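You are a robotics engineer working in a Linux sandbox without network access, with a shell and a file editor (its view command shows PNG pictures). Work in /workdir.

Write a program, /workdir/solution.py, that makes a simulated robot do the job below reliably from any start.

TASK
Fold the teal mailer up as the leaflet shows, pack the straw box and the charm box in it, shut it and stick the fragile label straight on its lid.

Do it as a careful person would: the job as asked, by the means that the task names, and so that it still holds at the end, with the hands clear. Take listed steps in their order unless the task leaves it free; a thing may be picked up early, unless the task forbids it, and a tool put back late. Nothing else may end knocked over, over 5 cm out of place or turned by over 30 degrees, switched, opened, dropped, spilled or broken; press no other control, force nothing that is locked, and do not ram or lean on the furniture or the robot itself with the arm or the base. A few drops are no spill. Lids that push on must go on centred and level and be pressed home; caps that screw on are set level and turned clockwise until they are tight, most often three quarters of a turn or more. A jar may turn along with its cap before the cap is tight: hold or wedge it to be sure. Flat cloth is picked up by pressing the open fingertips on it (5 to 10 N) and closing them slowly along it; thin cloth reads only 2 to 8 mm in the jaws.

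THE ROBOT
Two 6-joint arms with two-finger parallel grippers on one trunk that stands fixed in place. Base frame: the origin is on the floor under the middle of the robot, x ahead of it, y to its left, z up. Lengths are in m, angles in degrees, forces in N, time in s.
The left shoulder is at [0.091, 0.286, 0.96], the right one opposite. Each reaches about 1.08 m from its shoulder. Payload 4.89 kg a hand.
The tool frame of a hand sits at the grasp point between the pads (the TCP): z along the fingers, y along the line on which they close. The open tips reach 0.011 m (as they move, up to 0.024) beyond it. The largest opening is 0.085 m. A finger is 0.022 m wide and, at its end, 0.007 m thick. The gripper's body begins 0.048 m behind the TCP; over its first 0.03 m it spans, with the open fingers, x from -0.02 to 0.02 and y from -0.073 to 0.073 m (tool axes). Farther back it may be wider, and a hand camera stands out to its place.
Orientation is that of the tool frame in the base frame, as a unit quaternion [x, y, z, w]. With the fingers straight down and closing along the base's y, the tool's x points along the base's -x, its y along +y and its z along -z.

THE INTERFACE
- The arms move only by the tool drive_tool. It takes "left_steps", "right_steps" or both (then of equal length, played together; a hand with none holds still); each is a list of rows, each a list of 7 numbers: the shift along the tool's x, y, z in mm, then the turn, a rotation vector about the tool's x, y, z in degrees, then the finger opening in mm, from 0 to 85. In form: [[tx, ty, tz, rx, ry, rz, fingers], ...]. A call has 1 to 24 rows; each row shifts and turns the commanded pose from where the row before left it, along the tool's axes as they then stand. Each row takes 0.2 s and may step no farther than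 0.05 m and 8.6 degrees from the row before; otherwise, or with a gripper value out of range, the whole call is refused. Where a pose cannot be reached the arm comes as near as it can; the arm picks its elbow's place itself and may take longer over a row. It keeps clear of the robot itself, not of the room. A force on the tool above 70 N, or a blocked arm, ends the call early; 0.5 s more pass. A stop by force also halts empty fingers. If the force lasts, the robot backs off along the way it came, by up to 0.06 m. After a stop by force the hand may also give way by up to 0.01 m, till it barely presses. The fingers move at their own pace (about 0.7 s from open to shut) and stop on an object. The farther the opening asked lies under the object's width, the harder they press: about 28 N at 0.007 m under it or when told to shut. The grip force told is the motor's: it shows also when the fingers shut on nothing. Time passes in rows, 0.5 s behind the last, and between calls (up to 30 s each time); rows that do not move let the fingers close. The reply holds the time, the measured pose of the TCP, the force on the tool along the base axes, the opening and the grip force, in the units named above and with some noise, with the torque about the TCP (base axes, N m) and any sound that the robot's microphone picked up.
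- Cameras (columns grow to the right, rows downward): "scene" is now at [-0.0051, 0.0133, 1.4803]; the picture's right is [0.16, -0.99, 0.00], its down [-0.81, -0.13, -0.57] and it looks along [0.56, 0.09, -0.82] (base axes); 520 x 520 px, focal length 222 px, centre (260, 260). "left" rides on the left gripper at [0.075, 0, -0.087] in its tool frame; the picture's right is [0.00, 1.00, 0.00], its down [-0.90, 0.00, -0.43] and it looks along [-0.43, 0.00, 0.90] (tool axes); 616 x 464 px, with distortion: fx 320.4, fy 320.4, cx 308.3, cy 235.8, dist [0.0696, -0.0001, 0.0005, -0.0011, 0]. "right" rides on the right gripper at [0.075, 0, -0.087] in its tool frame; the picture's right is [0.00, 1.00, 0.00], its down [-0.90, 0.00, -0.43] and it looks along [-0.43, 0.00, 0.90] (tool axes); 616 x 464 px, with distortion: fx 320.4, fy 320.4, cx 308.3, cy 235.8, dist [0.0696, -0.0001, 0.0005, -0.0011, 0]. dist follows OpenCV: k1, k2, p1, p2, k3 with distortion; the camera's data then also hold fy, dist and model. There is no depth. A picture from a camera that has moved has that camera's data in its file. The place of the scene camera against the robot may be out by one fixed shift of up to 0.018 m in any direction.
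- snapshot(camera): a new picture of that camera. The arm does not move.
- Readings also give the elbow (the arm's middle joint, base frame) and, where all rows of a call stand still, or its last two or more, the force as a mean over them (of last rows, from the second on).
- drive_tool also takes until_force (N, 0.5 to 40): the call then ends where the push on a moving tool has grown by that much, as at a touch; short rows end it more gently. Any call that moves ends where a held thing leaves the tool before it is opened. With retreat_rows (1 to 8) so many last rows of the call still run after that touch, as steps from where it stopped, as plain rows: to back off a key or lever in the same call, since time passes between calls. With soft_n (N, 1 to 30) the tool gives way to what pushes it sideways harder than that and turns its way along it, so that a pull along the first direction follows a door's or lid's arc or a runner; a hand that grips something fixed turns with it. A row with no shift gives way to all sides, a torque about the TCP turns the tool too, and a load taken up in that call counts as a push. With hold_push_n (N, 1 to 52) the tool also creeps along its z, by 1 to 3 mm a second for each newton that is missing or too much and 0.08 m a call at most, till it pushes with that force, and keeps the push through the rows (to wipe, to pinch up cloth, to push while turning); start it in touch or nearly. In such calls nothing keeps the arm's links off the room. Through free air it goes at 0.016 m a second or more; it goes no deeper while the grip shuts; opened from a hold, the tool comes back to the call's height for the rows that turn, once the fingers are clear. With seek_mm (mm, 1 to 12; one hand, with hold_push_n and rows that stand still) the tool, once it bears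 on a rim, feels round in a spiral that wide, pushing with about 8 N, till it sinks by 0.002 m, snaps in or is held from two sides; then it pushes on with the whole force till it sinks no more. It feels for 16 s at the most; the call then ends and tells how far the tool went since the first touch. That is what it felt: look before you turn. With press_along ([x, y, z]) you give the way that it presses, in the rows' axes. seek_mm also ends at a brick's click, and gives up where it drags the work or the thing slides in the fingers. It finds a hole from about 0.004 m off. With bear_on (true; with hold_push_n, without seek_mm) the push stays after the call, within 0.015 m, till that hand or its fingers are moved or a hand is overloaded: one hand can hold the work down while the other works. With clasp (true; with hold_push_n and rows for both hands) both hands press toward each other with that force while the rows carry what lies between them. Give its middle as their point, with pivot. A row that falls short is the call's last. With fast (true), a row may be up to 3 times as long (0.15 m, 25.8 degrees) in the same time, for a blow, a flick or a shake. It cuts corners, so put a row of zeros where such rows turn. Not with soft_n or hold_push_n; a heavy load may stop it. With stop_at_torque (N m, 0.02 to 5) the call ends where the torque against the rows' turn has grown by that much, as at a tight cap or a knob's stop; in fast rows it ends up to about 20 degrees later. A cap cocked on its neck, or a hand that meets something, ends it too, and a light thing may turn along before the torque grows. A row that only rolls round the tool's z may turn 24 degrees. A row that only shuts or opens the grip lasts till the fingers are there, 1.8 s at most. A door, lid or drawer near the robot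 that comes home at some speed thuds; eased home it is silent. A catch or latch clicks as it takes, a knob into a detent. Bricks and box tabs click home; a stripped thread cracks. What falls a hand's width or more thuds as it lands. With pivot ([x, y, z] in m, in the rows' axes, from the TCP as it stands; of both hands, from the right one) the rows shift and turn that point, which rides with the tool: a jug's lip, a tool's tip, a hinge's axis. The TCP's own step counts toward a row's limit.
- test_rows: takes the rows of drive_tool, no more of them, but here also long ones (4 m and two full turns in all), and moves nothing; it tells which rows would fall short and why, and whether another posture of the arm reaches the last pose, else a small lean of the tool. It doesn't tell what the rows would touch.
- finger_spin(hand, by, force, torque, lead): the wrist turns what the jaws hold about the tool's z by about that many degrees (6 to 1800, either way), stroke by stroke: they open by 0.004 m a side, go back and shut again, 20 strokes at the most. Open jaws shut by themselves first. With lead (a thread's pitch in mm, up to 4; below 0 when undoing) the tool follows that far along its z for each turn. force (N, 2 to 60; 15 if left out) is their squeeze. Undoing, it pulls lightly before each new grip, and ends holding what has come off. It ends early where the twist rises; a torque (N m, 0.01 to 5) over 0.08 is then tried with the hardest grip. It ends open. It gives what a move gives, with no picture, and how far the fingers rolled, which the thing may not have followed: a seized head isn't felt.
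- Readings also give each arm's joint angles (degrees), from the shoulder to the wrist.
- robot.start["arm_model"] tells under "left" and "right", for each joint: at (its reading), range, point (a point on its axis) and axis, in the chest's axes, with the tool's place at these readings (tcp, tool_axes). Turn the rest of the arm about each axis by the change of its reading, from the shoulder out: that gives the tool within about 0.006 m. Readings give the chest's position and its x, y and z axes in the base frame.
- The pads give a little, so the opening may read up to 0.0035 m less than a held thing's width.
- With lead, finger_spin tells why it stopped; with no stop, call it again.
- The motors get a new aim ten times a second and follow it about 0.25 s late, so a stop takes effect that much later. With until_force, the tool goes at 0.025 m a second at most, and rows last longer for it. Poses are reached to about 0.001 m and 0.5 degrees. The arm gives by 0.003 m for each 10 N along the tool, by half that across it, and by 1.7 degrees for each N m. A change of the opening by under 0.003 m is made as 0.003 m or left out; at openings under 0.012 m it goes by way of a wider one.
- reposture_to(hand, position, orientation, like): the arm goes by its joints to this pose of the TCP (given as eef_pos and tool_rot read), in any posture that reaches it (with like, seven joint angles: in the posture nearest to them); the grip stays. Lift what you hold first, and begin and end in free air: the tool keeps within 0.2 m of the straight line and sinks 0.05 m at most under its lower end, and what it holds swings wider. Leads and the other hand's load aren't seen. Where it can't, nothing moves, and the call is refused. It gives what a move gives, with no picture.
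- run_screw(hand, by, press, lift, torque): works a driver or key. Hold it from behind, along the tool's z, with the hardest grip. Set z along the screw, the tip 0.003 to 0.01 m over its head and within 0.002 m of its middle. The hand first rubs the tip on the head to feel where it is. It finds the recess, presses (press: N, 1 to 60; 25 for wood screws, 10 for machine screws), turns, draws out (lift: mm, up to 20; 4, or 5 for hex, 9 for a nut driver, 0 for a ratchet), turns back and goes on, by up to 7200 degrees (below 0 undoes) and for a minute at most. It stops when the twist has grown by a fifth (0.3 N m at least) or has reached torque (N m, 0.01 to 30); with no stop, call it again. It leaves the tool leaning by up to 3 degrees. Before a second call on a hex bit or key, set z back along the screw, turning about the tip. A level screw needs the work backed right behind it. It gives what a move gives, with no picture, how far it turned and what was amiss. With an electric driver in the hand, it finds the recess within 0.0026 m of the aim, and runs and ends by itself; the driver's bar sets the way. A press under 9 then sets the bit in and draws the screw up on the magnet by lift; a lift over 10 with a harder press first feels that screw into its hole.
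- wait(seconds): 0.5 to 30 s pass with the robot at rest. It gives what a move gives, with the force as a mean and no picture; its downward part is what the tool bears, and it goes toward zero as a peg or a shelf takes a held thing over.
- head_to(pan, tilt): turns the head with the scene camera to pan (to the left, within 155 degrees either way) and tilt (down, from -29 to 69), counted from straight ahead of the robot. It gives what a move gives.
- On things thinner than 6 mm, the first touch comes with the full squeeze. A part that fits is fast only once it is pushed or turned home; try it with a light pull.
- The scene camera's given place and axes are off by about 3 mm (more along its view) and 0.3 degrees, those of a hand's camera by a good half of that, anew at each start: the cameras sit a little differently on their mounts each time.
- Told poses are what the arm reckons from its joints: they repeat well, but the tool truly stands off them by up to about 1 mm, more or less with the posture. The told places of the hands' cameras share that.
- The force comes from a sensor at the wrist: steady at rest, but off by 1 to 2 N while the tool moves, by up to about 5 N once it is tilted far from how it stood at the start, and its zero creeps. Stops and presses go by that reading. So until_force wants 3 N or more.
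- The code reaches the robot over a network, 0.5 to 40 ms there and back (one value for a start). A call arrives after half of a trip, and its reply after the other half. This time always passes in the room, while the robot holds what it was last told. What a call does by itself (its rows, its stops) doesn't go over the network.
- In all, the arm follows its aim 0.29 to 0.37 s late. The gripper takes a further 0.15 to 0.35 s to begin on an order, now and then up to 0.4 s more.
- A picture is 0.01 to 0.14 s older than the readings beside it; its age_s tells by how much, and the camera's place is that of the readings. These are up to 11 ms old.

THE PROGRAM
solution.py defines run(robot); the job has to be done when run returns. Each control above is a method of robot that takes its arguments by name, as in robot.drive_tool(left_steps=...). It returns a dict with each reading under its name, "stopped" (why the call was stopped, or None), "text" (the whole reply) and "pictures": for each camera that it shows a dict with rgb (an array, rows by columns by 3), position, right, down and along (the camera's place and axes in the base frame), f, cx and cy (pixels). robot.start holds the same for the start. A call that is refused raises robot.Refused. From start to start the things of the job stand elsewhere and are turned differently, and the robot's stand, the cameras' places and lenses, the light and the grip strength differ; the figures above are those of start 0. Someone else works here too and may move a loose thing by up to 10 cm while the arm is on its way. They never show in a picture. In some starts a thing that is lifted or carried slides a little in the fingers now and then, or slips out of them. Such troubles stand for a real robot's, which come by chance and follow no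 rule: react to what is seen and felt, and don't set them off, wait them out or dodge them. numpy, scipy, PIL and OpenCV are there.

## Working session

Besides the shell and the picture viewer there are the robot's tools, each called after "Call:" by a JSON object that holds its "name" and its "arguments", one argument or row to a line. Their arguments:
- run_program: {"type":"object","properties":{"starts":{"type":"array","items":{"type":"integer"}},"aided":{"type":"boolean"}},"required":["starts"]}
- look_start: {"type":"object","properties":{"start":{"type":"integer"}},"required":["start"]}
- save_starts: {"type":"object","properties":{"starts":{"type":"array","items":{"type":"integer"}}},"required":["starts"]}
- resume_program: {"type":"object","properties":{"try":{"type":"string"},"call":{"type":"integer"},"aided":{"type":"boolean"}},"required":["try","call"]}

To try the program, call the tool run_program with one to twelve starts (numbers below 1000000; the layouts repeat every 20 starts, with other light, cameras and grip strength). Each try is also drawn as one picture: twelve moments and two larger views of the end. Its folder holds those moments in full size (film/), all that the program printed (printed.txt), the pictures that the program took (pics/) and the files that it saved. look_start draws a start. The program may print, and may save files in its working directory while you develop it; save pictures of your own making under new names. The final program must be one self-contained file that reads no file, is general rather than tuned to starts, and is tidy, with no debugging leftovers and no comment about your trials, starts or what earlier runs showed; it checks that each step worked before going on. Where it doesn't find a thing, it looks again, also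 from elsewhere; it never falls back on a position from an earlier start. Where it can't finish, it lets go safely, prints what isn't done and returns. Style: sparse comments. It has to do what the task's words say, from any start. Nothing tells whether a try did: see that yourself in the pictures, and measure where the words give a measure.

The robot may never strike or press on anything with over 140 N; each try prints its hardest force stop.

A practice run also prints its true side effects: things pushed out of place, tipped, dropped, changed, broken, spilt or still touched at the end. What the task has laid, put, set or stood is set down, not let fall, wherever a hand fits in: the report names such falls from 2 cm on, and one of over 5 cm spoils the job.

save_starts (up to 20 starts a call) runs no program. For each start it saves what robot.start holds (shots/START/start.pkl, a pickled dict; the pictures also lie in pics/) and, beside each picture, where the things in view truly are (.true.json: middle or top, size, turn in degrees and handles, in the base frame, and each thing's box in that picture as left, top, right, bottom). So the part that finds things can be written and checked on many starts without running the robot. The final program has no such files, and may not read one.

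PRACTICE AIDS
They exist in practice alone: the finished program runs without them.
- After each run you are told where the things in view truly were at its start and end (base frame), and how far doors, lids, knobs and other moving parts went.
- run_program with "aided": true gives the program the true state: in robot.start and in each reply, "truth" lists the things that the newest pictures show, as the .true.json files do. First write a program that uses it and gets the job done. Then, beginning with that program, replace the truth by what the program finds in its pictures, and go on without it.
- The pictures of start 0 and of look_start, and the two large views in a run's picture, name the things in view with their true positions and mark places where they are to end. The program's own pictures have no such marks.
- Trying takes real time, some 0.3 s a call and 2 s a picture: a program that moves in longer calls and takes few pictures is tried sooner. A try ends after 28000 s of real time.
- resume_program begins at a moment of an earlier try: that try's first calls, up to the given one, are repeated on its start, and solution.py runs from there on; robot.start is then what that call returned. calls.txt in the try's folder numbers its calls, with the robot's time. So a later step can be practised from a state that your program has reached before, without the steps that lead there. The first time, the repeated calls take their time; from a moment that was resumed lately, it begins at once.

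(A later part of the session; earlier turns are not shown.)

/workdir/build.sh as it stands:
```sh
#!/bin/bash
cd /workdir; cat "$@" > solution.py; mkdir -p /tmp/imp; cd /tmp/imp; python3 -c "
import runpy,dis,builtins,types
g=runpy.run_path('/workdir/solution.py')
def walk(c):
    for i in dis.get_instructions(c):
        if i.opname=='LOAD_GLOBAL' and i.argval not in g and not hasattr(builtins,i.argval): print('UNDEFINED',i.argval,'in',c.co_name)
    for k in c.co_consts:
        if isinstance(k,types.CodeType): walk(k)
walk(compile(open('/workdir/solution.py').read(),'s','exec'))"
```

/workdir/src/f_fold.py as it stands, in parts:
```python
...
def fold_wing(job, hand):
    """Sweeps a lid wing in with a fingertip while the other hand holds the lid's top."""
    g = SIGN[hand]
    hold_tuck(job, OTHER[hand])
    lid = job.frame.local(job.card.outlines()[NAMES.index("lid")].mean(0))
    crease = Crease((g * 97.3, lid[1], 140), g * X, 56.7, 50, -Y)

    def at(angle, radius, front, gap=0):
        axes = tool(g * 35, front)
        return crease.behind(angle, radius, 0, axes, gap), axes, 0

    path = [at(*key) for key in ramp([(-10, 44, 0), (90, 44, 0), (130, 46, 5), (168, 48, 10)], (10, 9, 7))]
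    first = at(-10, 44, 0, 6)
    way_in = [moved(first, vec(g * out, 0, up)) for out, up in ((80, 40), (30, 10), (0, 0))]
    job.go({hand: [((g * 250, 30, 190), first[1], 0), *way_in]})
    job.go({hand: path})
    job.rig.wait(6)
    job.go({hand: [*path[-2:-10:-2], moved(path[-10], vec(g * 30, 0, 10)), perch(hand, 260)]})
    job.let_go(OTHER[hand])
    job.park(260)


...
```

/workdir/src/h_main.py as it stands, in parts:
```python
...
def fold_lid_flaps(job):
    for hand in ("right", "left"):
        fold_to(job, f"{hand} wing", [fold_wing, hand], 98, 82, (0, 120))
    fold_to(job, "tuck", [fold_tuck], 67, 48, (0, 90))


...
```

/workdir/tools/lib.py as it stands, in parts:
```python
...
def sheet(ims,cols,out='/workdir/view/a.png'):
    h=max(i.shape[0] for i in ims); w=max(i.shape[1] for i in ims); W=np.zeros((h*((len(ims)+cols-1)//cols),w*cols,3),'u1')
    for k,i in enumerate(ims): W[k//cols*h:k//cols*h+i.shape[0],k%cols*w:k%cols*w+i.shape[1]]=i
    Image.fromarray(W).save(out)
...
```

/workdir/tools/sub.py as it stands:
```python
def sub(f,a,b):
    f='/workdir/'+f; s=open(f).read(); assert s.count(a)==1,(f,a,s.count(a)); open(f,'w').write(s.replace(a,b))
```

```bash
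cd /workdir && for s in $(seq 138 145); do echo "== $s: $(cat runs/101_start$s/printed.txt | tr '\n' '|')"; done; cat > /tmp/sheet.py <<'E'
import glob,re,sys,numpy as np
from PIL import Image, ImageDraw
dirs=sys.argv[1:]
cols=min(6,len(dirs)) if len(dirs)>8 else 4
rows=-(-len(dirs)//cols)
W=Image.new('RGB',(cols*300,rows*2*240))
for k,r in enumerate(dirs):
    d=r+'/pics/'
    num=lambda p:int(p.split('/')[-1].split('_')[0])
    sc=sorted(glob.glob(d+'*_scene.png'),key=num)
    a=Image.open(d+f'{num(sc[-6])+2:03d}_right.png').convert('RGB').crop((100,60,520,396)).resize((300,240))
    b=Image.open(d+f'{num(sc[-1])-2:03d}_left.png').convert('RGB').crop((58,0,558,400)).resize((300,240))
    for j,im in enumerate((a,b)):
        ImageDraw.Draw(im).text((4,4),r.split('start')[-1],fill='yellow')
        W.paste(im,((k%cols)*300,((k//cols)*2+j)*240))
W.save('/tmp/sheet.png')
E
python3 /tmp/sheet.py runs/101_start*
```

```text
== 138: 
== 139: 
== 140: 
== 141: 
== 142: 
== 143: 
== 144: 
== 145: 
  File "/tmp/sheet.py", line 12, in <module>
    b=Image.open(d+f'{num(sc[-1])-2:03d}_left.png').convert('RGB').crop((58,0,558,400)).resize((300,240))
      ~~~~~~~~~~^^^^^^^^^^^^^^^^^^^^^^^^^^^^^^^^^^^
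    fp = builtins.open(filename, "rb")
FileNotFoundError: [Errno 2] No such file or directory: 'runs/101_start139/pics/368_left.png'
```

View /tmp/sheet.png

```text
The path /tmp/sheet.png does not exist. Please provide a valid path.
```

```bash
cd /workdir && python3 - <<'E'
s=open('/tmp/sheet.py').read()
s=s.replace("Image.open(d+f'{num(sc[-1])-2:03d}_left.png')","Image.open(sorted(glob.glob(d+'*_left.png'),key=num)[-2])")
open('/tmp/sheet.py','w').write(s)
E
python3 /tmp/sheet.py runs/101_start*; cp /tmp/sheet.py tools/endsheet.py
```

```text
(no output)
```

View /tmp/sheet.png

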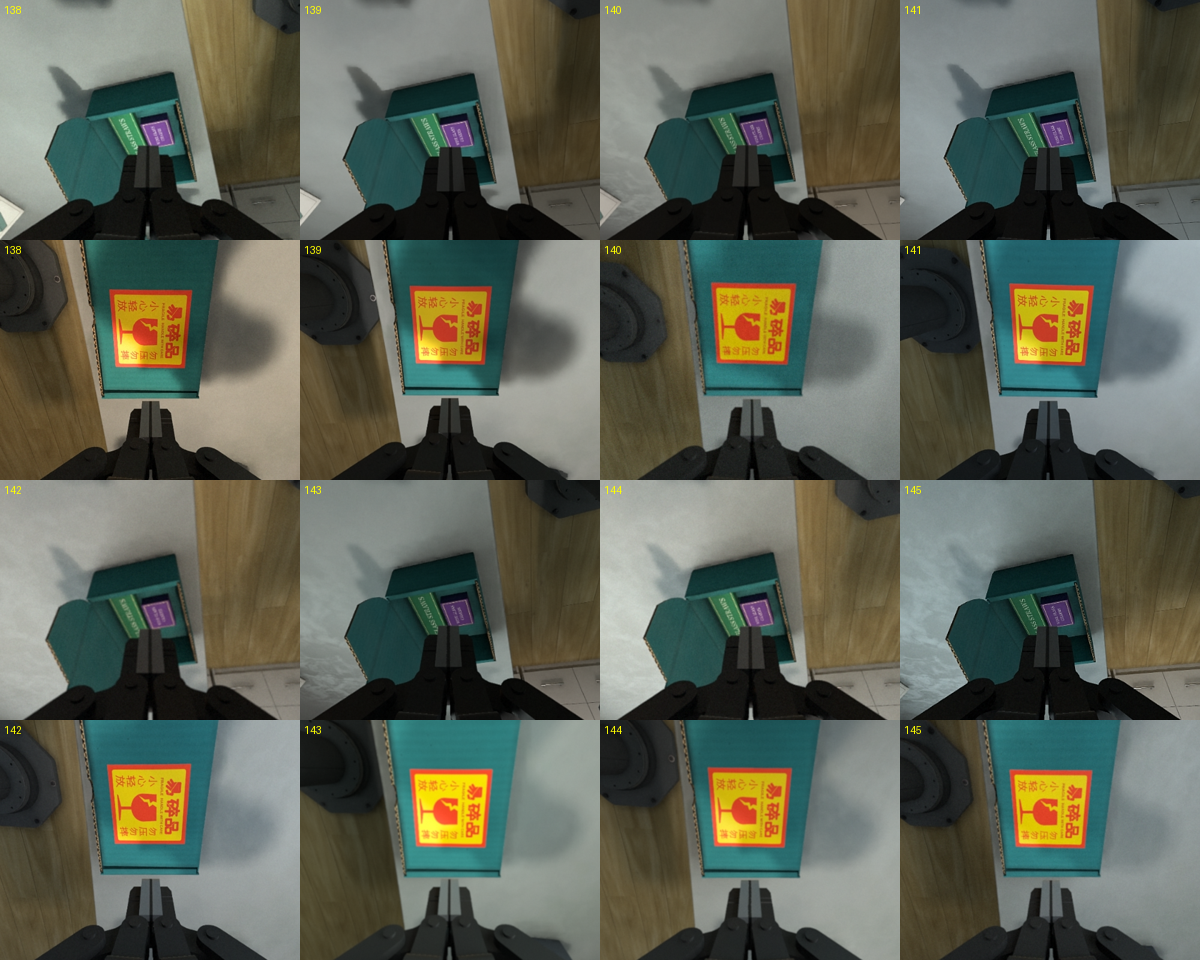

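```bash
cd /workdir && python3 - <<'E'
exec(open('tools/sub.py').read())
sub('src/f_fold.py','(130, 46, 5), (168, 48, 10)]','(130, 46, 5), (160, 48, 9)]')
sub('src/h_main.py','[fold_wing, hand], 98, 82','[fold_wing, hand], 94, 82')
E
./build.sh src/[a-h]_*.py && diff /tmp/final_v2.py solution.py; python3 - <<'E'
import runpy
g=runpy.run_path('/workdir/solution.py')
for e in ((168,48,10),(160,48,9)):
    p=g['ramp']([(-10, 44, 0), (90, 44, 0), (130, 46, 5), e], (10, 9, 7))
    print([round(k[0]) for k in p[-2:-10:-2]], round(p[-10][0]))
E
cp /tmp/final_v2.py dev/final_v2.py
```

```text
1220c1220
<     path = [at(*key) for key in ramp([(-10, 44, 0), (90, 44, 0), (130, 46, 5), (168, 48, 10)], (10, 9, 7))]
---
>     path = [at(*key) for key in ramp([(-10, 44, 0), (90, 44, 0), (130, 46, 5), (160, 48, 9)], (10, 9, 7))]
1620c1620
<         fold_to(job, f"{hand} wing", [fold_wing, hand], 98, 82, (0, 120))
---
>         fold_to(job, f"{hand} wing", [fold_wing, hand], 94, 82, (0, 120))
[158, 140, 120, 100] 80
[150, 130, 110, 90] 70
```

Call:
{"name": "run_program", "arguments": {
  "starts": [146,147,148,149,150,151,152,153,154,155,156,157]
}}

```text
start 146: the program ran to its end; ended at 664 s after 331 calls; force stops 0; side effects: none; picture: runs/102_start146/film.png
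truly, at the start (base frame, m): teal mailer middle [0.547, -0.01, 0.741], turned -60.0 degrees; straw box middle [0.523, 0.354, 0.749], turned -92.0 degrees; teal mailer inside top [0.55, -0.008, 0.743], turned -60.0 degrees; charm box middle [0.628, 0.352, 0.75], turned -81.0 degrees; fragile label middle [0.578, -0.358, 0.815], turned -76.0 degrees; label feeder middle [0.615, -0.349, 0.777], turned -76.0 degrees; teal mailer right front ear middle [0.529, -0.176, 0.741], turned to -0.0 degrees (shut 90.0, open 0.0); teal mailer right inner wall middle [0.652, -0.194, 0.741], turned to 0.0 degrees (shut 90.0, open 0.0); teal mailer right wall top middle [0.635, -0.163, 0.741], turned to 0.0 degrees (shut 90.0, open 0.0); teal mailer right outer wall middle [0.617, -0.132, 0.741], turned to 0.0 degrees (shut 90.0, open 0.0); teal mailer left inner wall middle [0.441, 0.174, 0.741], turned to 0.0 degrees (shut 90.0, open 0.0); teal mailer left back ear middle [0.564, 0.156, 0.741], turned to 0.0 degrees (shut 90.0, open 0.0); teal mailer left wall top middle [0.458, 0.143, 0.741], turned to 0.0 degrees (shut 90.0, open 0.0); teal mailer left lid wing middle [0.658, 0.194, 0.741], turned to 0.0 degrees (shut 90.0, open 0.0); teal mailer front wall middle [0.461, -0.059, 0.741], turned to 0.0 degrees (shut 90.0, open 0.0); teal mailer left outer wall middle [0.476, 0.112, 0.741], turned to 0.0 degrees (shut 90.0, open 0.0)
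truly, at the end (base frame, m): fragile label middle [0.463, 0.001, 0.806], turned -88.0 degrees; teal mailer right wall top middle [0.467, -0.085, 0.806], turned to 92.6 degrees (shut 90.0, open 0.0); teal mailer left wall top middle [0.457, 0.125, 0.806], turned to 92.3 degrees (shut 90.0, open 0.0); teal mailer right outer wall middle [0.468, -0.088, 0.774], turned to 89.6 degrees (shut 90.0, open 0.0); teal mailer right lid wing middle [0.467, -0.075, 0.78], turned to 94.8 degrees (shut 90.0, open 0.0); teal mailer left outer wall middle [0.457, 0.129, 0.774], turned to 89.6 degrees (shut 90.0, open 0.0); teal mailer right inner wall middle [0.467, -0.081, 0.774], turned to 86.7 degrees (shut 90.0, open 0.0); teal mailer left lid wing middle [0.458, 0.115, 0.78], turned to 94.7 degrees (shut 90.0, open 0.0); teal mailer left inner wall middle [0.457, 0.122, 0.774], turned to 87.1 degrees (shut 90.0, open 0.0); teal mailer lid middle [0.463, 0.02, 0.804], turned to 91.5 degrees (shut 90.0, open 0.0); teal mailer front wall middle [0.396, 0.017, 0.774], turned to 89.4 degrees (shut 90.0, open 0.0); teal mailer tuck flap middle [0.399, 0.017, 0.773], turned to 88.1 degrees (shut 90.0, open 0.0); teal mailer back wall middle [0.528, 0.023, 0.774], turned to 90.6 degrees (shut 90.0, open 0.0); label feeder middle [0.615, -0.349, 0.777], turned -76.0 degrees
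truly, parts that move: teal mailer right front ear turns from 90 (shut) to 0 (open) degrees: -0 at the start, -10.6 to 163.7 on the way, 89.6 at the end; teal mailer right inner wall turns from 90 (shut) to 0 (open) degrees: 0 at the start, 0 to 115.9 on the way, 86.7 at the end; teal mailer right wall top turns from 90 (shut) to 0 (open) degrees: 0 at the start, -0.3 to 94 on the way, 92.6 at the end; teal mailer right outer wall turns from 90 (shut) to 0 (open) degrees: 0 at the start, -0.1 to 90.6 on the way, 89.6 at the end; teal mailer left inner wall turns from 90 (shut) to 0 (open) degrees: 0 at the start, 0 to 110 on the way, 87.1 at the end; teal mailer left back ear turns from 90 (shut) to 0 (open) degrees: 0 at the start, -62.6 to 165.3 on the way, 89.6 at the end; teal mailer left wall top turns from 90 (shut) to 0 (open) degrees: 0 at the start, 0 to 99 on the way, 92.3 at the end; teal mailer left lid wing turns from 90 (shut) to 0 (open) degrees: 0 at the start, 0 to 161.1 on the way, 94.7 at the end

start 147: the program ran to its end; ended at 690 s after 335 calls; force stops 0; side effects: none; picture: runs/102_start147/film.png
truly, at the start (base frame, m): teal mailer middle [0.768, -0.139, 0.741], turned -23.0 degrees; straw box middle [0.66, 0.31, 0.749], turned -90.0 degrees; teal mailer inside top [0.77, -0.135, 0.743], turned -23.0 degrees; charm box middle [0.77, 0.29, 0.75], turned -90.0 degrees; fragile label middle [0.722, -0.41, 0.815], turned -90.0 degrees; label feeder middle [0.76, -0.41, 0.777], turned -90.0 degrees; teal mailer front wall middle [0.73, -0.23, 0.741], turned to 0.0 degrees (shut 90.0, open 0.0); teal mailer left front ear middle [0.606, -0.176, 0.741], turned to -0.0 degrees (shut 90.0, open 0.0); teal mailer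 left outer wall middle [0.638, -0.084, 0.741], turned to 0.0 degrees (shut 90.0, open 0.0); teal mailer right front ear middle [0.854, -0.281, 0.741], turned to -0.0 degrees (shut 90.0, open 0.0); teal mailer left wall top middle [0.605, -0.07, 0.741], turned to 0.0 degrees (shut 90.0, open 0.0); teal mailer left inner wall middle [0.573, -0.056, 0.741], turned to 0.0 degrees (shut 90.0, open 0.0); teal mailer left lid wing middle [0.733, 0.091, 0.741], turned to 0.0 degrees (shut 90.0, open 0.0); teal mailer right outer wall middle [0.898, -0.194, 0.741], turned to 0.0 degrees (shut 90.0, open 0.0); teal mailer tuck flap middle [0.881, 0.129, 0.741], turned to -0.0 degrees (shut 90.0, open 0.0); teal mailer back wall middle [0.807, -0.047, 0.741], turned to -0.0 degrees (shut 90.0, open 0.0)
truly, at the end (base frame, m): fragile label middle [0.619, -0.058, 0.806], turned -87.0 degrees; teal mailer left wall top middle [0.611, 0.065, 0.806], turned to 91.9 degrees (shut 90.0, open 0.0); teal mailer right wall top middle [0.624, -0.145, 0.806], turned to 93.8 degrees (shut 90.0, open 0.0); teal mailer left outer wall middle [0.61, 0.069, 0.774], turned to 89.6 degrees (shut 90.0, open 0.0); teal mailer right outer wall middle [0.624, -0.148, 0.774], turned to 89.6 degrees (shut 90.0, open 0.0); teal mailer left lid wing middle [0.612, 0.056, 0.78], turned to 94.1 degrees (shut 90.0, open 0.0); teal mailer right lid wing middle [0.624, -0.134, 0.78], turned to 94.4 degrees (shut 90.0, open 0.0); teal mailer left inner wall middle [0.611, 0.062, 0.774], turned to 87.4 degrees (shut 90.0, open 0.0); teal mailer right inner wall middle [0.624, -0.141, 0.774], turned to 85.5 degrees (shut 90.0, open 0.0); teal mailer lid middle [0.618, -0.039, 0.804], turned to 91.5 degrees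 (shut 90.0, open 0.0); teal mailer front wall middle [0.551, -0.044, 0.774], turned to 89.4 degrees (shut 90.0, open 0.0); teal mailer tuck flap middle [0.554, -0.044, 0.773], turned to 88.1 degrees (shut 90.0, open 0.0); label feeder middle [0.76, -0.41, 0.777], turned -90.0 degrees; teal mailer back wall middle [0.683, -0.035, 0.774], turned to 90.6 degrees (shut 90.0, open 0.0)
truly, parts that move: teal mailer front wall turns from 90 (shut) to 0 (open) degrees: 0 at the start, 0 to 139.9 on the way, 89.4 at the end; teal mailer left front ear turns from 90 (shut) to 0 (open) degrees: -0 at the start, -10.4 to 165.4 on the way, 89.6 at the end; teal mailer left outer wall turns from 90 (shut) to 0 (open) degrees: 0 at the start, -0.1 to 90.6 on the way, 89.6 at the end; teal mailer right front ear turns from 90 (shut) to 0 (open) degrees: -0 at the start, -10.4 to 164 on the way, 89.6 at the end; teal mailer left wall top turns from 90 (shut) to 0 (open) degrees: 0 at the start, 0 to 98.5 on the way, 91.9 at the end; teal mailer left inner wall turns from 90 (shut) to 0 (open) degrees: 0 at the start, -0.1 to 109.8 on the way, 87.4 at the end; teal mailer left lid wing turns from 90 (shut) to 0 (open) degrees: 0 at the start, 0 to 159.9 on the way, 94.1 at the end; teal mailer right outer wall turns from 90 (shut) to 0 (open) degrees: 0 at the start, -0.1 to 90.6 on the way, 89.6 at the end

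start 148: the program ran to its end; ended at 688 s after 338 calls; force stops 0; side effects: none; picture: runs/102_start148/film.png
truly, at the start (base frame, m): teal mailer middle [0.696, -0.021, 0.741], turned -52.0 degrees; straw box middle [0.665, 0.379, 0.749], turned -69.0 degrees; teal mailer inside top [0.699, -0.018, 0.743], turned -52.0 degrees; charm box middle [0.787, 0.348, 0.75], turned -104.0 degrees; fragile label middle [0.724, -0.361, 0.815], turned -66.0 degrees; teal mailer front wall middle [0.618, -0.081, 0.741], turned to 0.0 degrees (shut 90.0, open 0.0); teal mailer right front ear middle [0.702, -0.187, 0.741], turned to -0.0 degrees (shut 90.0, open 0.0); teal mailer right outer wall middle [0.783, -0.132, 0.741], turned to 0.0 degrees (shut 90.0, open 0.0); teal mailer left front ear middle [0.536, 0.026, 0.741], turned to -0.0 degrees (shut 90.0, open 0.0); teal mailer right wall top middle [0.805, -0.16, 0.741], turned to 0.0 degrees (shut 90.0, open 0.0); label feeder middle [0.759, -0.346, 0.777], turned -66.0 degrees; teal mailer left lid wing middle [0.778, 0.197, 0.741], turned to 0.0 degrees (shut 90.0, open 0.0); teal mailer right inner wall middle [0.826, -0.188, 0.741], turned to 0.0 degrees (shut 90.0, open 0.0); teal t-shirt middle [0.903, 0.539, 0.772], its own corners (two of the hem, then the upper outer ends) [[0.824, 0.535, 0.741], [0.896, 0.543, 0.741], [0.952, 0.441, 0.741], [0.848, 0.616, 0.741]], the middle of its top edge [0.987, 0.516, 0.745], 20% lying open; teal mailer left back ear middle [0.69, 0.146, 0.741], turned to 0.0 degrees (shut 90.0, open 0.0); teal mailer left outer wall middle [0.61, 0.091, 0.741], turned to 0.0 degrees (shut 90.0, open 0.0)
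truly, at the end (base frame, m): fragile label middle [0.631, 0.014, 0.806], turned -87.0 degrees; teal mailer left wall top middle [0.624, 0.137, 0.806], turned to 92.6 degrees (shut 90.0, open 0.0); teal mailer right wall top middle [0.635, -0.074, 0.806], turned to 92.2 degrees (shut 90.0, open 0.0); teal mailer left outer wall middle [0.624, 0.14, 0.774], turned to 89.6 degrees (shut 90.0, open 0.0); teal mailer right outer wall middle [0.636, -0.077, 0.774], turned to 89.6 degrees (shut 90.0, open 0.0); teal mailer left lid wing middle [0.625, 0.127, 0.78], turned to 93.7 degrees (shut 90.0, open 0.0); teal mailer right lid wing middle [0.635, -0.064, 0.78], turned to 94.1 degrees (shut 90.0, open 0.0); teal mailer left inner wall middle [0.624, 0.133, 0.774], turned to 86.8 degrees (shut 90.0, open 0.0); teal mailer right inner wall middle [0.635, -0.07, 0.774], turned to 87.2 degrees (shut 90.0, open 0.0); teal mailer lid middle [0.631, 0.032, 0.804], turned to 91.5 degrees (shut 90.0, open 0.0); teal mailer front wall middle [0.563, 0.028, 0.774], turned to 89.4 degrees (shut 90.0, open 0.0); teal mailer tuck flap middle [0.566, 0.028, 0.773], turned to 88.1 degrees (shut 90.0, open 0.0); label feeder middle [0.759, -0.346, 0.777], turned -66.0 degrees; teal mailer back wall middle [0.696, 0.035, 0.774], turned to 90.6 degrees (shut 90.0, open 0.0)
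truly, parts that move: teal mailer front wall turns from 90 (shut) to 0 (open) degrees: 0 at the start, 0 to 139.8 on the way, 89.4 at the end; teal mailer right front ear turns from 90 (shut) to 0 (open) degrees: -0 at the start, -10.2 to 162.4 on the way, 89.6 at the end; teal mailer right outer wall turns from 90 (shut) to 0 (open) degrees: 0 at the start, -0.1 to 90.5 on the way, 89.6 at the end; teal mailer left front ear turns from 90 (shut) to 0 (open) degrees: -0 at the start, -10.2 to 165.2 on the way, 89.6 at the end; teal mailer right wall top turns from 90 (shut) to 0 (open) degrees: 0 at the start, -0.3 to 98.2 on the way, 92.2 at the end; teal mailer left lid wing turns from 90 (shut) to 0 (open) degrees: 0 at the start, 0 to 159.2 on the way, 93.7 at the end; teal mailer right inner wall turns from 90 (shut) to 0 (open) degrees: 0 at the start, 0 to 111.8 on the way, 87.2 at the end; teal mailer left back ear turns from 90 (shut) to 0 (open) degrees: 0 at the start, -56.4 to 167.6 on the way, 89.6 at the end

start 149: the program ran to its end; ended at 666 s after 331 calls; force stops 0; side effects: none; picture: runs/102_start149/film.png
truly, at the start (base frame, m): teal mailer middle [0.671, 0.025, 0.741], turned -83.0 degrees; straw box middle [0.688, 0.37, 0.749], turned -77.0 degrees; teal mailer inside top [0.675, 0.026, 0.743], turned -83.0 degrees; charm box middle [0.789, 0.32, 0.75], turned -86.0 degrees; fragile label middle [0.742, -0.39, 0.815], turned -83.0 degrees; teal mailer left front ear middle [0.558, 0.148, 0.741], turned to -0.0 degrees (shut 90.0, open 0.0); teal mailer left inner wall middle [0.646, 0.236, 0.741], turned to 0.0 degrees (shut 90.0, open 0.0); teal mailer left wall top middle [0.65, 0.201, 0.741], turned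 to 0.0 degrees (shut 90.0, open 0.0); teal mailer left outer wall middle [0.655, 0.165, 0.741], turned to 0.0 degrees (shut 90.0, open 0.0); label feeder middle [0.78, -0.386, 0.777], turned -83.0 degrees; teal mailer right inner wall middle [0.696, -0.186, 0.741], turned to 0.0 degrees (shut 90.0, open 0.0); teal mailer right wall top middle [0.692, -0.151, 0.741], turned to 0.0 degrees (shut 90.0, open 0.0); teal mailer left back ear middle [0.752, 0.17, 0.741], turned to 0.0 degrees (shut 90.0, open 0.0); teal mailer front wall middle [0.573, 0.014, 0.741], turned to 0.0 degrees (shut 90.0, open 0.0); teal mailer right outer wall middle [0.687, -0.115, 0.741], turned to 0.0 degrees (shut 90.0, open 0.0); teal mailer right front ear middle [0.59, -0.12, 0.741], turned to -0.0 degrees (shut 90.0, open 0.0)
truly, at the end (base frame, m): fragile label middle [0.617, -0.026, 0.806], turned -87.0 degrees; teal mailer right wall top middle [0.624, -0.113, 0.806], turned to 92.9 degrees (shut 90.0, open 0.0); teal mailer left wall top middle [0.609, 0.097, 0.806], turned to 92.3 degrees (shut 90.0, open 0.0); teal mailer right outer wall middle [0.625, -0.116, 0.774], turned to 89.6 degrees (shut 90.0, open 0.0); teal mailer right lid wing middle [0.624, -0.103, 0.78], turned to 94.0 degrees (shut 90.0, open 0.0); teal mailer left outer wall middle [0.609, 0.1, 0.774], turned to 89.6 degrees (shut 90.0, open 0.0); teal mailer right inner wall middle [0.624, -0.109, 0.774], turned to 86.5 degrees (shut 90.0, open 0.0); teal mailer left lid wing middle [0.61, 0.087, 0.78], turned to 94.1 degrees (shut 90.0, open 0.0); teal mailer left inner wall middle [0.609, 0.093, 0.774], turned to 87.1 degrees (shut 90.0, open 0.0); teal mailer lid middle [0.618, -0.008, 0.804], turned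 to 91.5 degrees (shut 90.0, open 0.0); teal mailer front wall middle [0.55, -0.013, 0.774], turned to 89.4 degrees (shut 90.0, open 0.0); teal mailer tuck flap middle [0.553, -0.013, 0.773], turned to 88.1 degrees (shut 90.0, open 0.0); teal mailer back wall middle [0.683, -0.003, 0.774], turned to 90.6 degrees (shut 90.0, open 0.0); label feeder middle [0.78, -0.386, 0.777], turned -83.0 degrees
truly, parts that move: teal mailer left front ear turns from 90 (shut) to 0 (open) degrees: -0 at the start, -9.1 to 163 on the way, 89.6 at the end; teal mailer left inner wall turns from 90 (shut) to 0 (open) degrees: 0 at the start, 0 to 110.1 on the way, 87.1 at the end; teal mailer left wall top turns from 90 (shut) to 0 (open) degrees: 0 at the start, 0 to 98.8 on the way, 92.3 at the end; teal mailer left outer wall turns from 90 (shut) to 0 (open) degrees: 0 at the start, -0.1 to 90.5 on the way, 89.6 at the end; teal mailer right inner wall turns from 90 (shut) to 0 (open) degrees: 0 at the start, 0 to 109 on the way, 86.5 at the end; teal mailer right wall top turns from 90 (shut) to 0 (open) degrees: 0 at the start, -0.3 to 98.2 on the way, 92.9 at the end; teal mailer left back ear turns from 90 (shut) to 0 (open) degrees: 0 at the start, -61.4 to 165.2 on the way, 89.6 at the end; teal mailer front wall turns from 90 (shut) to 0 (open) degrees: 0 at the start, 0 to 139.3 on the way, 89.4 at the end

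start 150: the program ran to its end; ended at 675 s after 334 calls; force stops 0; side effects: none; picture: runs/102_start150/film.png
truly, at the start (base frame, m): teal mailer middle [0.615, 0.034, 0.741], turned -86.0 degrees; straw box middle [0.575, 0.396, 0.749], turned -69.0 degrees; teal mailer inside top [0.619, 0.034, 0.743], turned -86.0 degrees; charm box middle [0.681, 0.387, 0.75], turned -96.0 degrees; fragile label middle [0.612, -0.296, 0.815], turned -103.0 degrees; label feeder middle [0.649, -0.305, 0.777], turned -103.0 degrees; teal mailer right inner wall middle [0.631, -0.178, 0.741], turned to 0.0 degrees (shut 90.0, open 0.0); teal mailer right wall top middle [0.629, -0.142, 0.741], turned to 0.0 degrees (shut 90.0, open 0.0); teal mailer right outer wall middle [0.626, -0.107, 0.741], turned to 0.0 degrees (shut 90.0, open 0.0); teal mailer right back ear middle [0.723, -0.093, 0.741], turned to 0.0 degrees (shut 90.0, open 0.0); teal mailer right front ear middle [0.528, -0.108, 0.741], turned to -0.0 degrees (shut 90.0, open 0.0); teal mailer left inner wall middle [0.599, 0.246, 0.741], turned to 0.0 degrees (shut 90.0, open 0.0); teal mailer right lid wing middle [0.822, -0.072, 0.741], turned to 0.0 degrees (shut 90.0, open 0.0); teal mailer left wall top middle [0.602, 0.21, 0.741], turned to 0.0 degrees (shut 90.0, open 0.0); teal mailer left outer wall middle [0.604, 0.175, 0.741], turned to 0.0 degrees (shut 90.0, open 0.0); teal mailer back wall middle [0.714, 0.042, 0.741], turned to -0.0 degrees (shut 90.0, open 0.0)
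truly, at the end (base frame, m): fragile label middle [0.524, 0.037, 0.806], turned -89.0 degrees; teal mailer left wall top middle [0.521, 0.161, 0.806], turned to 92.5 degrees (shut 90.0, open 0.0); teal mailer right wall top middle [0.525, -0.049, 0.806], turned to 93.2 degrees (shut 90.0, open 0.0); teal mailer left outer wall middle [0.521, 0.165, 0.774], turned to 89.6 degrees (shut 90.0, open 0.0); teal mailer right outer wall middle [0.525, -0.052, 0.774], turned to 89.6 degrees (shut 90.0, open 0.0); teal mailer left lid wing middle [0.522, 0.151, 0.78], turned to 94.4 degrees (shut 90.0, open 0.0); teal mailer right lid wing middle [0.525, -0.039, 0.78], turned to 93.6 degrees (shut 90.0, open 0.0); teal mailer left inner wall middle [0.521, 0.158, 0.774], turned to 86.9 degrees (shut 90.0, open 0.0); teal mailer right inner wall middle [0.524, -0.045, 0.774], turned to 86.2 degrees (shut 90.0, open 0.0); teal mailer lid middle [0.524, 0.056, 0.804], turned to 91.5 degrees (shut 90.0, open 0.0); teal mailer front wall middle [0.456, 0.055, 0.774], turned to 89.4 degrees (shut 90.0, open 0.0); teal mailer tuck flap middle [0.459, 0.055, 0.773], turned to 88.1 degrees (shut 90.0, open 0.0); label feeder middle [0.649, -0.305, 0.777], turned -103.0 degrees; teal mailer back wall middle [0.589, 0.057, 0.774], turned to 90.6 degrees (shut 90.0, open 0.0)
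truly, parts that move: teal mailer right inner wall turns from 90 (shut) to 0 (open) degrees: 0 at the start, 0 to 110.6 on the way, 86.2 at the end; teal mailer right wall top turns from 90 (shut) to 0 (open) degrees: 0 at the start, -0.3 to 98 on the way, 93.2 at the end; teal mailer right outer wall turns from 90 (shut) to 0 (open) degrees: 0 at the start, -0.1 to 90.5 on the way, 89.6 at the end; teal mailer right back ear turns from 90 (shut) to 0 (open) degrees: 0 at the start, -61.6 to 167 on the way, 89.6 at the end; teal mailer right front ear turns from 90 (shut) to 0 (open) degrees: -0 at the start, -10.8 to 162.1 on the way, 89.6 at the end; teal mailer left inner wall turns from 90 (shut) to 0 (open) degrees: 0 at the start, 0 to 110.1 on the way, 86.9 at the end; teal mailer right lid wing turns from 90 (shut) to 0 (open) degrees: 0 at the start, 0 to 159.2 on the way, 93.6 at the end; teal mailer left wall top turns from 90 (shut) to 0 (open) degrees: 0 at the start, 0 to 98.7 on the way, 92.5 at the end

start 151: the program ran to its end; ended at 689 s after 361 calls; force stops 0; side effects: none; picture: runs/102_start151/film.png
truly, at the start (base frame, m): teal mailer middle [0.559, -0.089, 0.741], turned -92.0 degrees; straw box middle [0.583, 0.241, 0.749], turned -104.0 degrees; teal mailer inside top [0.563, -0.089, 0.743], turned -92.0 degrees; charm box middle [0.675, 0.219, 0.75], turned -96.0 degrees; fragile label middle [0.595, -0.451, 0.815], turned -75.0 degrees; teal mailer right back ear middle [0.651, -0.227, 0.741], turned to 0.0 degrees (shut 90.0, open 0.0); teal mailer right wall top middle [0.551, -0.265, 0.741], turned to 0.0 degrees (shut 90.0, open 0.0); teal mailer right inner wall middle [0.55, -0.301, 0.741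], turned to 0.0 degrees (shut 90.0, open 0.0); teal mailer right outer wall middle [0.553, -0.229, 0.741], turned to 0.0 degrees (shut 90.0, open 0.0); label feeder middle [0.632, -0.441, 0.777], turned -75.0 degrees; teal mailer right lid wing middle [0.751, -0.218, 0.741], turned to 0.0 degrees (shut 90.0, open 0.0); teal mailer back wall middle [0.658, -0.093, 0.741], turned to -0.0 degrees (shut 90.0, open 0.0); teal mailer right front ear middle [0.455, -0.219, 0.741], turned to -0.0 degrees (shut 90.0, open 0.0); teal mailer lid middle [0.755, -0.097, 0.741], turned to 0.0 degrees (shut 90.0, open 0.0); teal mailer left inner wall middle [0.567, 0.123, 0.741], turned to 0.0 degrees (shut 90.0, open 0.0); teal mailer left wall top middle [0.566, 0.088, 0.741], turned to 0.0 degrees (shut 90.0, open 0.0)
truly, at the end (base frame, m): fragile label middle [0.513, -0.116, 0.806], turned -90.0 degrees; teal mailer right wall top middle [0.515, -0.202, 0.806], turned to 92.0 degrees (shut 90.0, open 0.0); teal mailer left wall top middle [0.512, 0.008, 0.806], turned to 92.7 degrees (shut 90.0, open 0.0); teal mailer right outer wall middle [0.515, -0.206, 0.774], turned to 89.6 degrees (shut 90.0, open 0.0); teal mailer left outer wall middle [0.512, 0.011, 0.774], turned to 89.6 degrees (shut 90.0, open 0.0); teal mailer right lid wing middle [0.515, -0.193, 0.78], turned to 92.7 degrees (shut 90.0, open 0.0); teal mailer right inner wall middle [0.515, -0.199, 0.774], turned to 87.4 degrees (shut 90.0, open 0.0); teal mailer left lid wing middle [0.512, -0.002, 0.78], turned to 94.6 degrees (shut 90.0, open 0.0); teal mailer left inner wall middle [0.512, 0.004, 0.774], turned to 86.7 degrees (shut 90.0, open 0.0); teal mailer lid middle [0.514, -0.097, 0.804],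 turned to 91.5 degrees (shut 90.0, open 0.0); teal mailer front wall middle [0.447, -0.098, 0.774], turned to 89.4 degrees (shut 90.0, open 0.0); teal mailer tuck flap middle [0.45, -0.098, 0.773], turned to 88.1 degrees (shut 90.0, open 0.0); label feeder middle [0.632, -0.441, 0.777], turned -75.0 degrees; teal mailer back wall middle [0.58, -0.096, 0.774], turned to 90.6 degrees (shut 90.0, open 0.0)
truly, parts that move: teal mailer right back ear turns from 90 (shut) to 0 (open) degrees: 0 at the start, -62.2 to 165.2 on the way, 89.6 at the end; teal mailer right wall top turns from 90 (shut) to 0 (open) degrees: 0 at the start, -0.3 to 98.2 on the way, 92 at the end; teal mailer right inner wall turns from 90 (shut) to 0 (open) degrees: 0 at the start, 0 to 112.4 on the way, 87.4 at the end; teal mailer right outer wall turns from 90 (shut) to 0 (open) degrees: 0 at the start, -0.1 to 90.5 on the way, 89.6 at the end; teal mailer right lid wing turns from 90 (shut) to 0 (open) degrees: 0 at the start, 0 to 157.6 on the way, 92.7 at the end; teal mailer back wall turns from 90 (shut) to 0 (open) degrees: -0 at the start, -0 to 157.4 on the way, 90.6 at the end; teal mailer right front ear turns from 90 (shut) to 0 (open) degrees: -0 at the start, -8.6 to 162 on the way, 89.6 at the end; teal mailer lid turns from 90 (shut) to 0 (open) degrees: 0 at the start, -2.3 to 91.5 on the way, 91.5 at the end

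start 152: the program ran to its end; ended at 672 s after 339 calls; force stops 0; side effects: none; picture: runs/102_start152/film.png
truly, at the start (base frame, m): teal mailer middle [0.573, -0.019, 0.741], turned -99.0 degrees; straw box middle [0.635, 0.299, 0.749], turned -102.0 degrees; teal mailer inside top [0.577, -0.019, 0.743], turned -99.0 degrees; charm box middle [0.74, 0.297, 0.75], turned -88.0 degrees; fragile label middle [0.673, -0.436, 0.815], turned -77.0 degrees; teal mailer right inner wall middle [0.539, -0.228, 0.741], turned to 0.0 degrees (shut 90.0, open 0.0); teal mailer right wall top middle [0.545, -0.193, 0.741], turned to 0.0 degrees (shut 90.0, open 0.0); teal mailer right outer wall middle [0.551, -0.158, 0.741], turned to 0.0 degrees (shut 90.0, open 0.0); teal mailer right back ear middle [0.648, -0.168, 0.741], turned to 0.0 degrees (shut 90.0, open 0.0); teal mailer right front ear middle [0.455, -0.136, 0.741], turned to 0.0 degrees (shut 90.0, open 0.0); label feeder middle [0.71, -0.427, 0.777], turned -77.0 degrees; teal mailer left inner wall middle [0.607, 0.191, 0.741], turned to 0.0 degrees (shut 90.0, open 0.0); teal mailer right lid wing middle [0.749, -0.17, 0.741], turned to 0.0 degrees (shut 90.0, open 0.0); teal mailer left wall top middle [0.602, 0.156, 0.741], turned to 0.0 degrees (shut 90.0, open 0.0); teal mailer left outer wall middle [0.596, 0.12, 0.741], turned to 0.0 degrees (shut 90.0, open 0.0); teal mailer left front ear middle [0.499, 0.13, 0.741], turned to -0.0 degrees (shut 90.0, open 0.0)
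truly, at the end (base frame, m): fragile label middle [0.569, -0.087, 0.806], turned -90.0 degrees; teal mailer right wall top middle [0.571, -0.173, 0.806], turned to 92.8 degrees (shut 90.0, open 0.0); teal mailer left wall top middle [0.571, 0.037, 0.806], turned to 92.5 degrees (shut 90.0, open 0.0); teal mailer right outer wall middle [0.571, -0.177, 0.774], turned to 89.6 degrees (shut 90.0, open 0.0); teal mailer left outer wall middle [0.571, 0.04, 0.774], turned to 89.6 degrees (shut 90.0, open 0.0); teal mailer right lid wing middle [0.571, -0.164, 0.78], turned to 93.9 degrees (shut 90.0, open 0.0); teal mailer left lid wing middle [0.571, 0.027, 0.78], turned to 94.2 degrees (shut 90.0, open 0.0); teal mailer right inner wall middle [0.571, -0.17, 0.774], turned to 86.5 degrees (shut 90.0, open 0.0); teal mailer left inner wall middle [0.571, 0.033, 0.774], turned to 86.9 degrees (shut 90.0, open 0.0); teal mailer lid middle [0.572, -0.068, 0.804], turned to 91.5 degrees (shut 90.0, open 0.0); teal mailer front wall middle [0.504, -0.068, 0.774], turned to 89.4 degrees (shut 90.0, open 0.0); teal mailer tuck flap middle [0.507, -0.068, 0.773], turned to 88.1 degrees (shut 90.0, open 0.0); label feeder middle [0.71, -0.427, 0.777], turned -77.0 degrees; teal mailer back wall middle [0.637, -0.068, 0.774], turned to 90.6 degrees (shut 90.0, open 0.0)
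truly, parts that move: teal mailer right inner wall turns from 90 (shut) to 0 (open) degrees: 0 at the start, 0 to 110.9 on the way, 86.5 at the end; teal mailer right wall top turns from 90 (shut) to 0 (open) degrees: 0 at the start, -0.2 to 98.8 on the way, 92.8 at the end; teal mailer right outer wall turns from 90 (shut) to 0 (open) degrees: 0 at the start, -0.1 to 90.5 on the way, 89.6 at the end; teal mailer right back ear turns from 90 (shut) to 0 (open) degrees: 0 at the start, -60.3 to 168.3 on the way, 89.6 at the end; teal mailer right front ear turns from 90 (shut) to 0 (open) degrees: 0 at the start, -11.5 to 161.9 on the way, 89.6 at the end; teal mailer left inner wall turns from 90 (shut) to 0 (open) degrees: 0 at the start, 0 to 100.1 on the way, 86.9 at the end; teal mailer right lid wing turns from 90 (shut) to 0 (open) degrees: 0 at the start, 0 to 159.8 on the way, 93.9 at the end; teal mailer left wall top turns from 90 (shut) to 0 (open) degrees: 0 at the start, 0 to 98.7 on the way, 92.5 at the end

start 153: the program ran to its end; ended at 718 s after 357 calls; force stops 0; side effects: none; picture: runs/102_start153/film.png
truly, at the start (base frame, m): teal mailer middle [0.644, -0.022, 0.741], turned -159.0 degrees; straw box middle [0.623, 0.331, 0.749], turned -102.0 degrees; teal mailer inside top [0.646, -0.026, 0.743], turned -159.0 degrees; charm box middle [0.733, 0.28, 0.75], turned -75.0 degrees; fragile label middle [0.693, -0.417, 0.815], turned -81.0 degrees; label feeder middle [0.73, -0.411, 0.777], turned -81.0 degrees; teal mailer left front ear middle [0.736, 0.117, 0.741], turned to -0.0 degrees (shut 90.0, open 0.0); teal t-shirt middle [0.853, 0.49, 0.772], its own corners (two of the hem, then the upper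 outer ends) [[0.774, 0.485, 0.741], [0.846, 0.493, 0.741], [0.902, 0.391, 0.741], [0.798, 0.566, 0.741]], the middle of its top edge [0.937, 0.467, 0.745], 20% lying open; teal mailer right lid wing middle [0.6, -0.25, 0.741], turned to 0.0 degrees (shut 90.0, open 0.0); teal mailer tuck flap middle [0.747, -0.294, 0.741], turned to -0.0 degrees (shut 90.0, open 0.0); teal mailer lid middle [0.714, -0.206, 0.741], turned to 0.0 degrees (shut 90.0, open 0.0); teal mailer front wall middle [0.61, 0.07, 0.741], turned to 0.0 degrees (shut 90.0, open 0.0); teal mailer right back ear middle [0.553, -0.161, 0.741], turned to 0.0 degrees (shut 90.0, open 0.0); teal mailer back wall middle [0.679, -0.115, 0.741], turned to -0.0 degrees (shut 90.0, open 0.0); teal mailer left outer wall middle [0.776, 0.028, 0.741], turned to 0.0 degrees (shut 90.0, open 0.0); teal mailer left lid wing middle [0.828, -0.165, 0.741], turned to 0.0 degrees (shut 90.0, open 0.0)
truly, at the end (base frame, m): fragile label middle [0.573, -0.059, 0.806], turned -92.0 degrees; teal mailer right wall top middle [0.571, -0.148, 0.806], turned to 93.7 degrees (shut 90.0, open 0.0); teal mailer left wall top middle [0.576, 0.063, 0.806], turned to 92.3 degrees (shut 90.0, open 0.0); teal mailer right outer wall middle [0.571, -0.151, 0.774], turned to 89.6 degrees (shut 90.0, open 0.0); teal mailer right lid wing middle [0.572, -0.137, 0.78], turned to 95.0 degrees (shut 90.0, open 0.0); teal mailer left outer wall middle [0.576, 0.066, 0.774], turned to 89.6 degrees (shut 90.0, open 0.0); teal mailer right inner wall middle [0.571, -0.144, 0.774], turned to 85.7 degrees (shut 90.0, open 0.0); teal mailer left lid wing middle [0.576, 0.053, 0.78], turned to 94.4 degrees (shut 90.0, open 0.0); teal mailer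 left inner wall middle [0.576, 0.059, 0.774], turned to 87.1 degrees (shut 90.0, open 0.0); teal mailer lid middle [0.574, -0.043, 0.804], turned to 91.5 degrees (shut 90.0, open 0.0); teal mailer front wall middle [0.507, -0.041, 0.774], turned to 89.4 degrees (shut 90.0, open 0.0); teal mailer tuck flap middle [0.51, -0.041, 0.773], turned to 88.1 degrees (shut 90.0, open 0.0); teal mailer back wall middle [0.64, -0.044, 0.774], turned to 90.6 degrees (shut 90.0, open 0.0); label feeder middle [0.73, -0.411, 0.777], turned -81.0 degrees
truly, parts that move: teal mailer left front ear turns from 90 (shut) to 0 (open) degrees: -0 at the start, -8 to 161.3 on the way, 89.6 at the end; teal mailer right lid wing turns from 90 (shut) to 0 (open) degrees: 0 at the start, 0 to 161.4 on the way, 95 at the end; teal mailer tuck flap turns from 90 (shut) to 0 (open) degrees: -0 at the start, -0 to 114.6 on the way, 88.1 at the end; teal mailer lid turns from 90 (shut) to 0 (open) degrees: 0 at the start, -2 to 91.5 on the way, 91.5 at the end; teal mailer front wall turns from 90 (shut) to 0 (open) degrees: 0 at the start, 0 to 138.8 on the way, 89.4 at the end; teal mailer right back ear turns from 90 (shut) to 0 (open) degrees: 0 at the start, -61.3 to 166.1 on the way, 89.6 at the end; teal mailer back wall turns from 90 (shut) to 0 (open) degrees: -0 at the start, -0 to 157.2 on the way, 90.6 at the end; teal mailer left outer wall turns from 90 (shut) to 0 (open) degrees: 0 at the start, -0.1 to 90.6 on the way, 89.6 at the end

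start 154: the program ran to its end; ended at 661 s after 332 calls; force stops 0; side effects: none; picture: runs/102_start154/film.png
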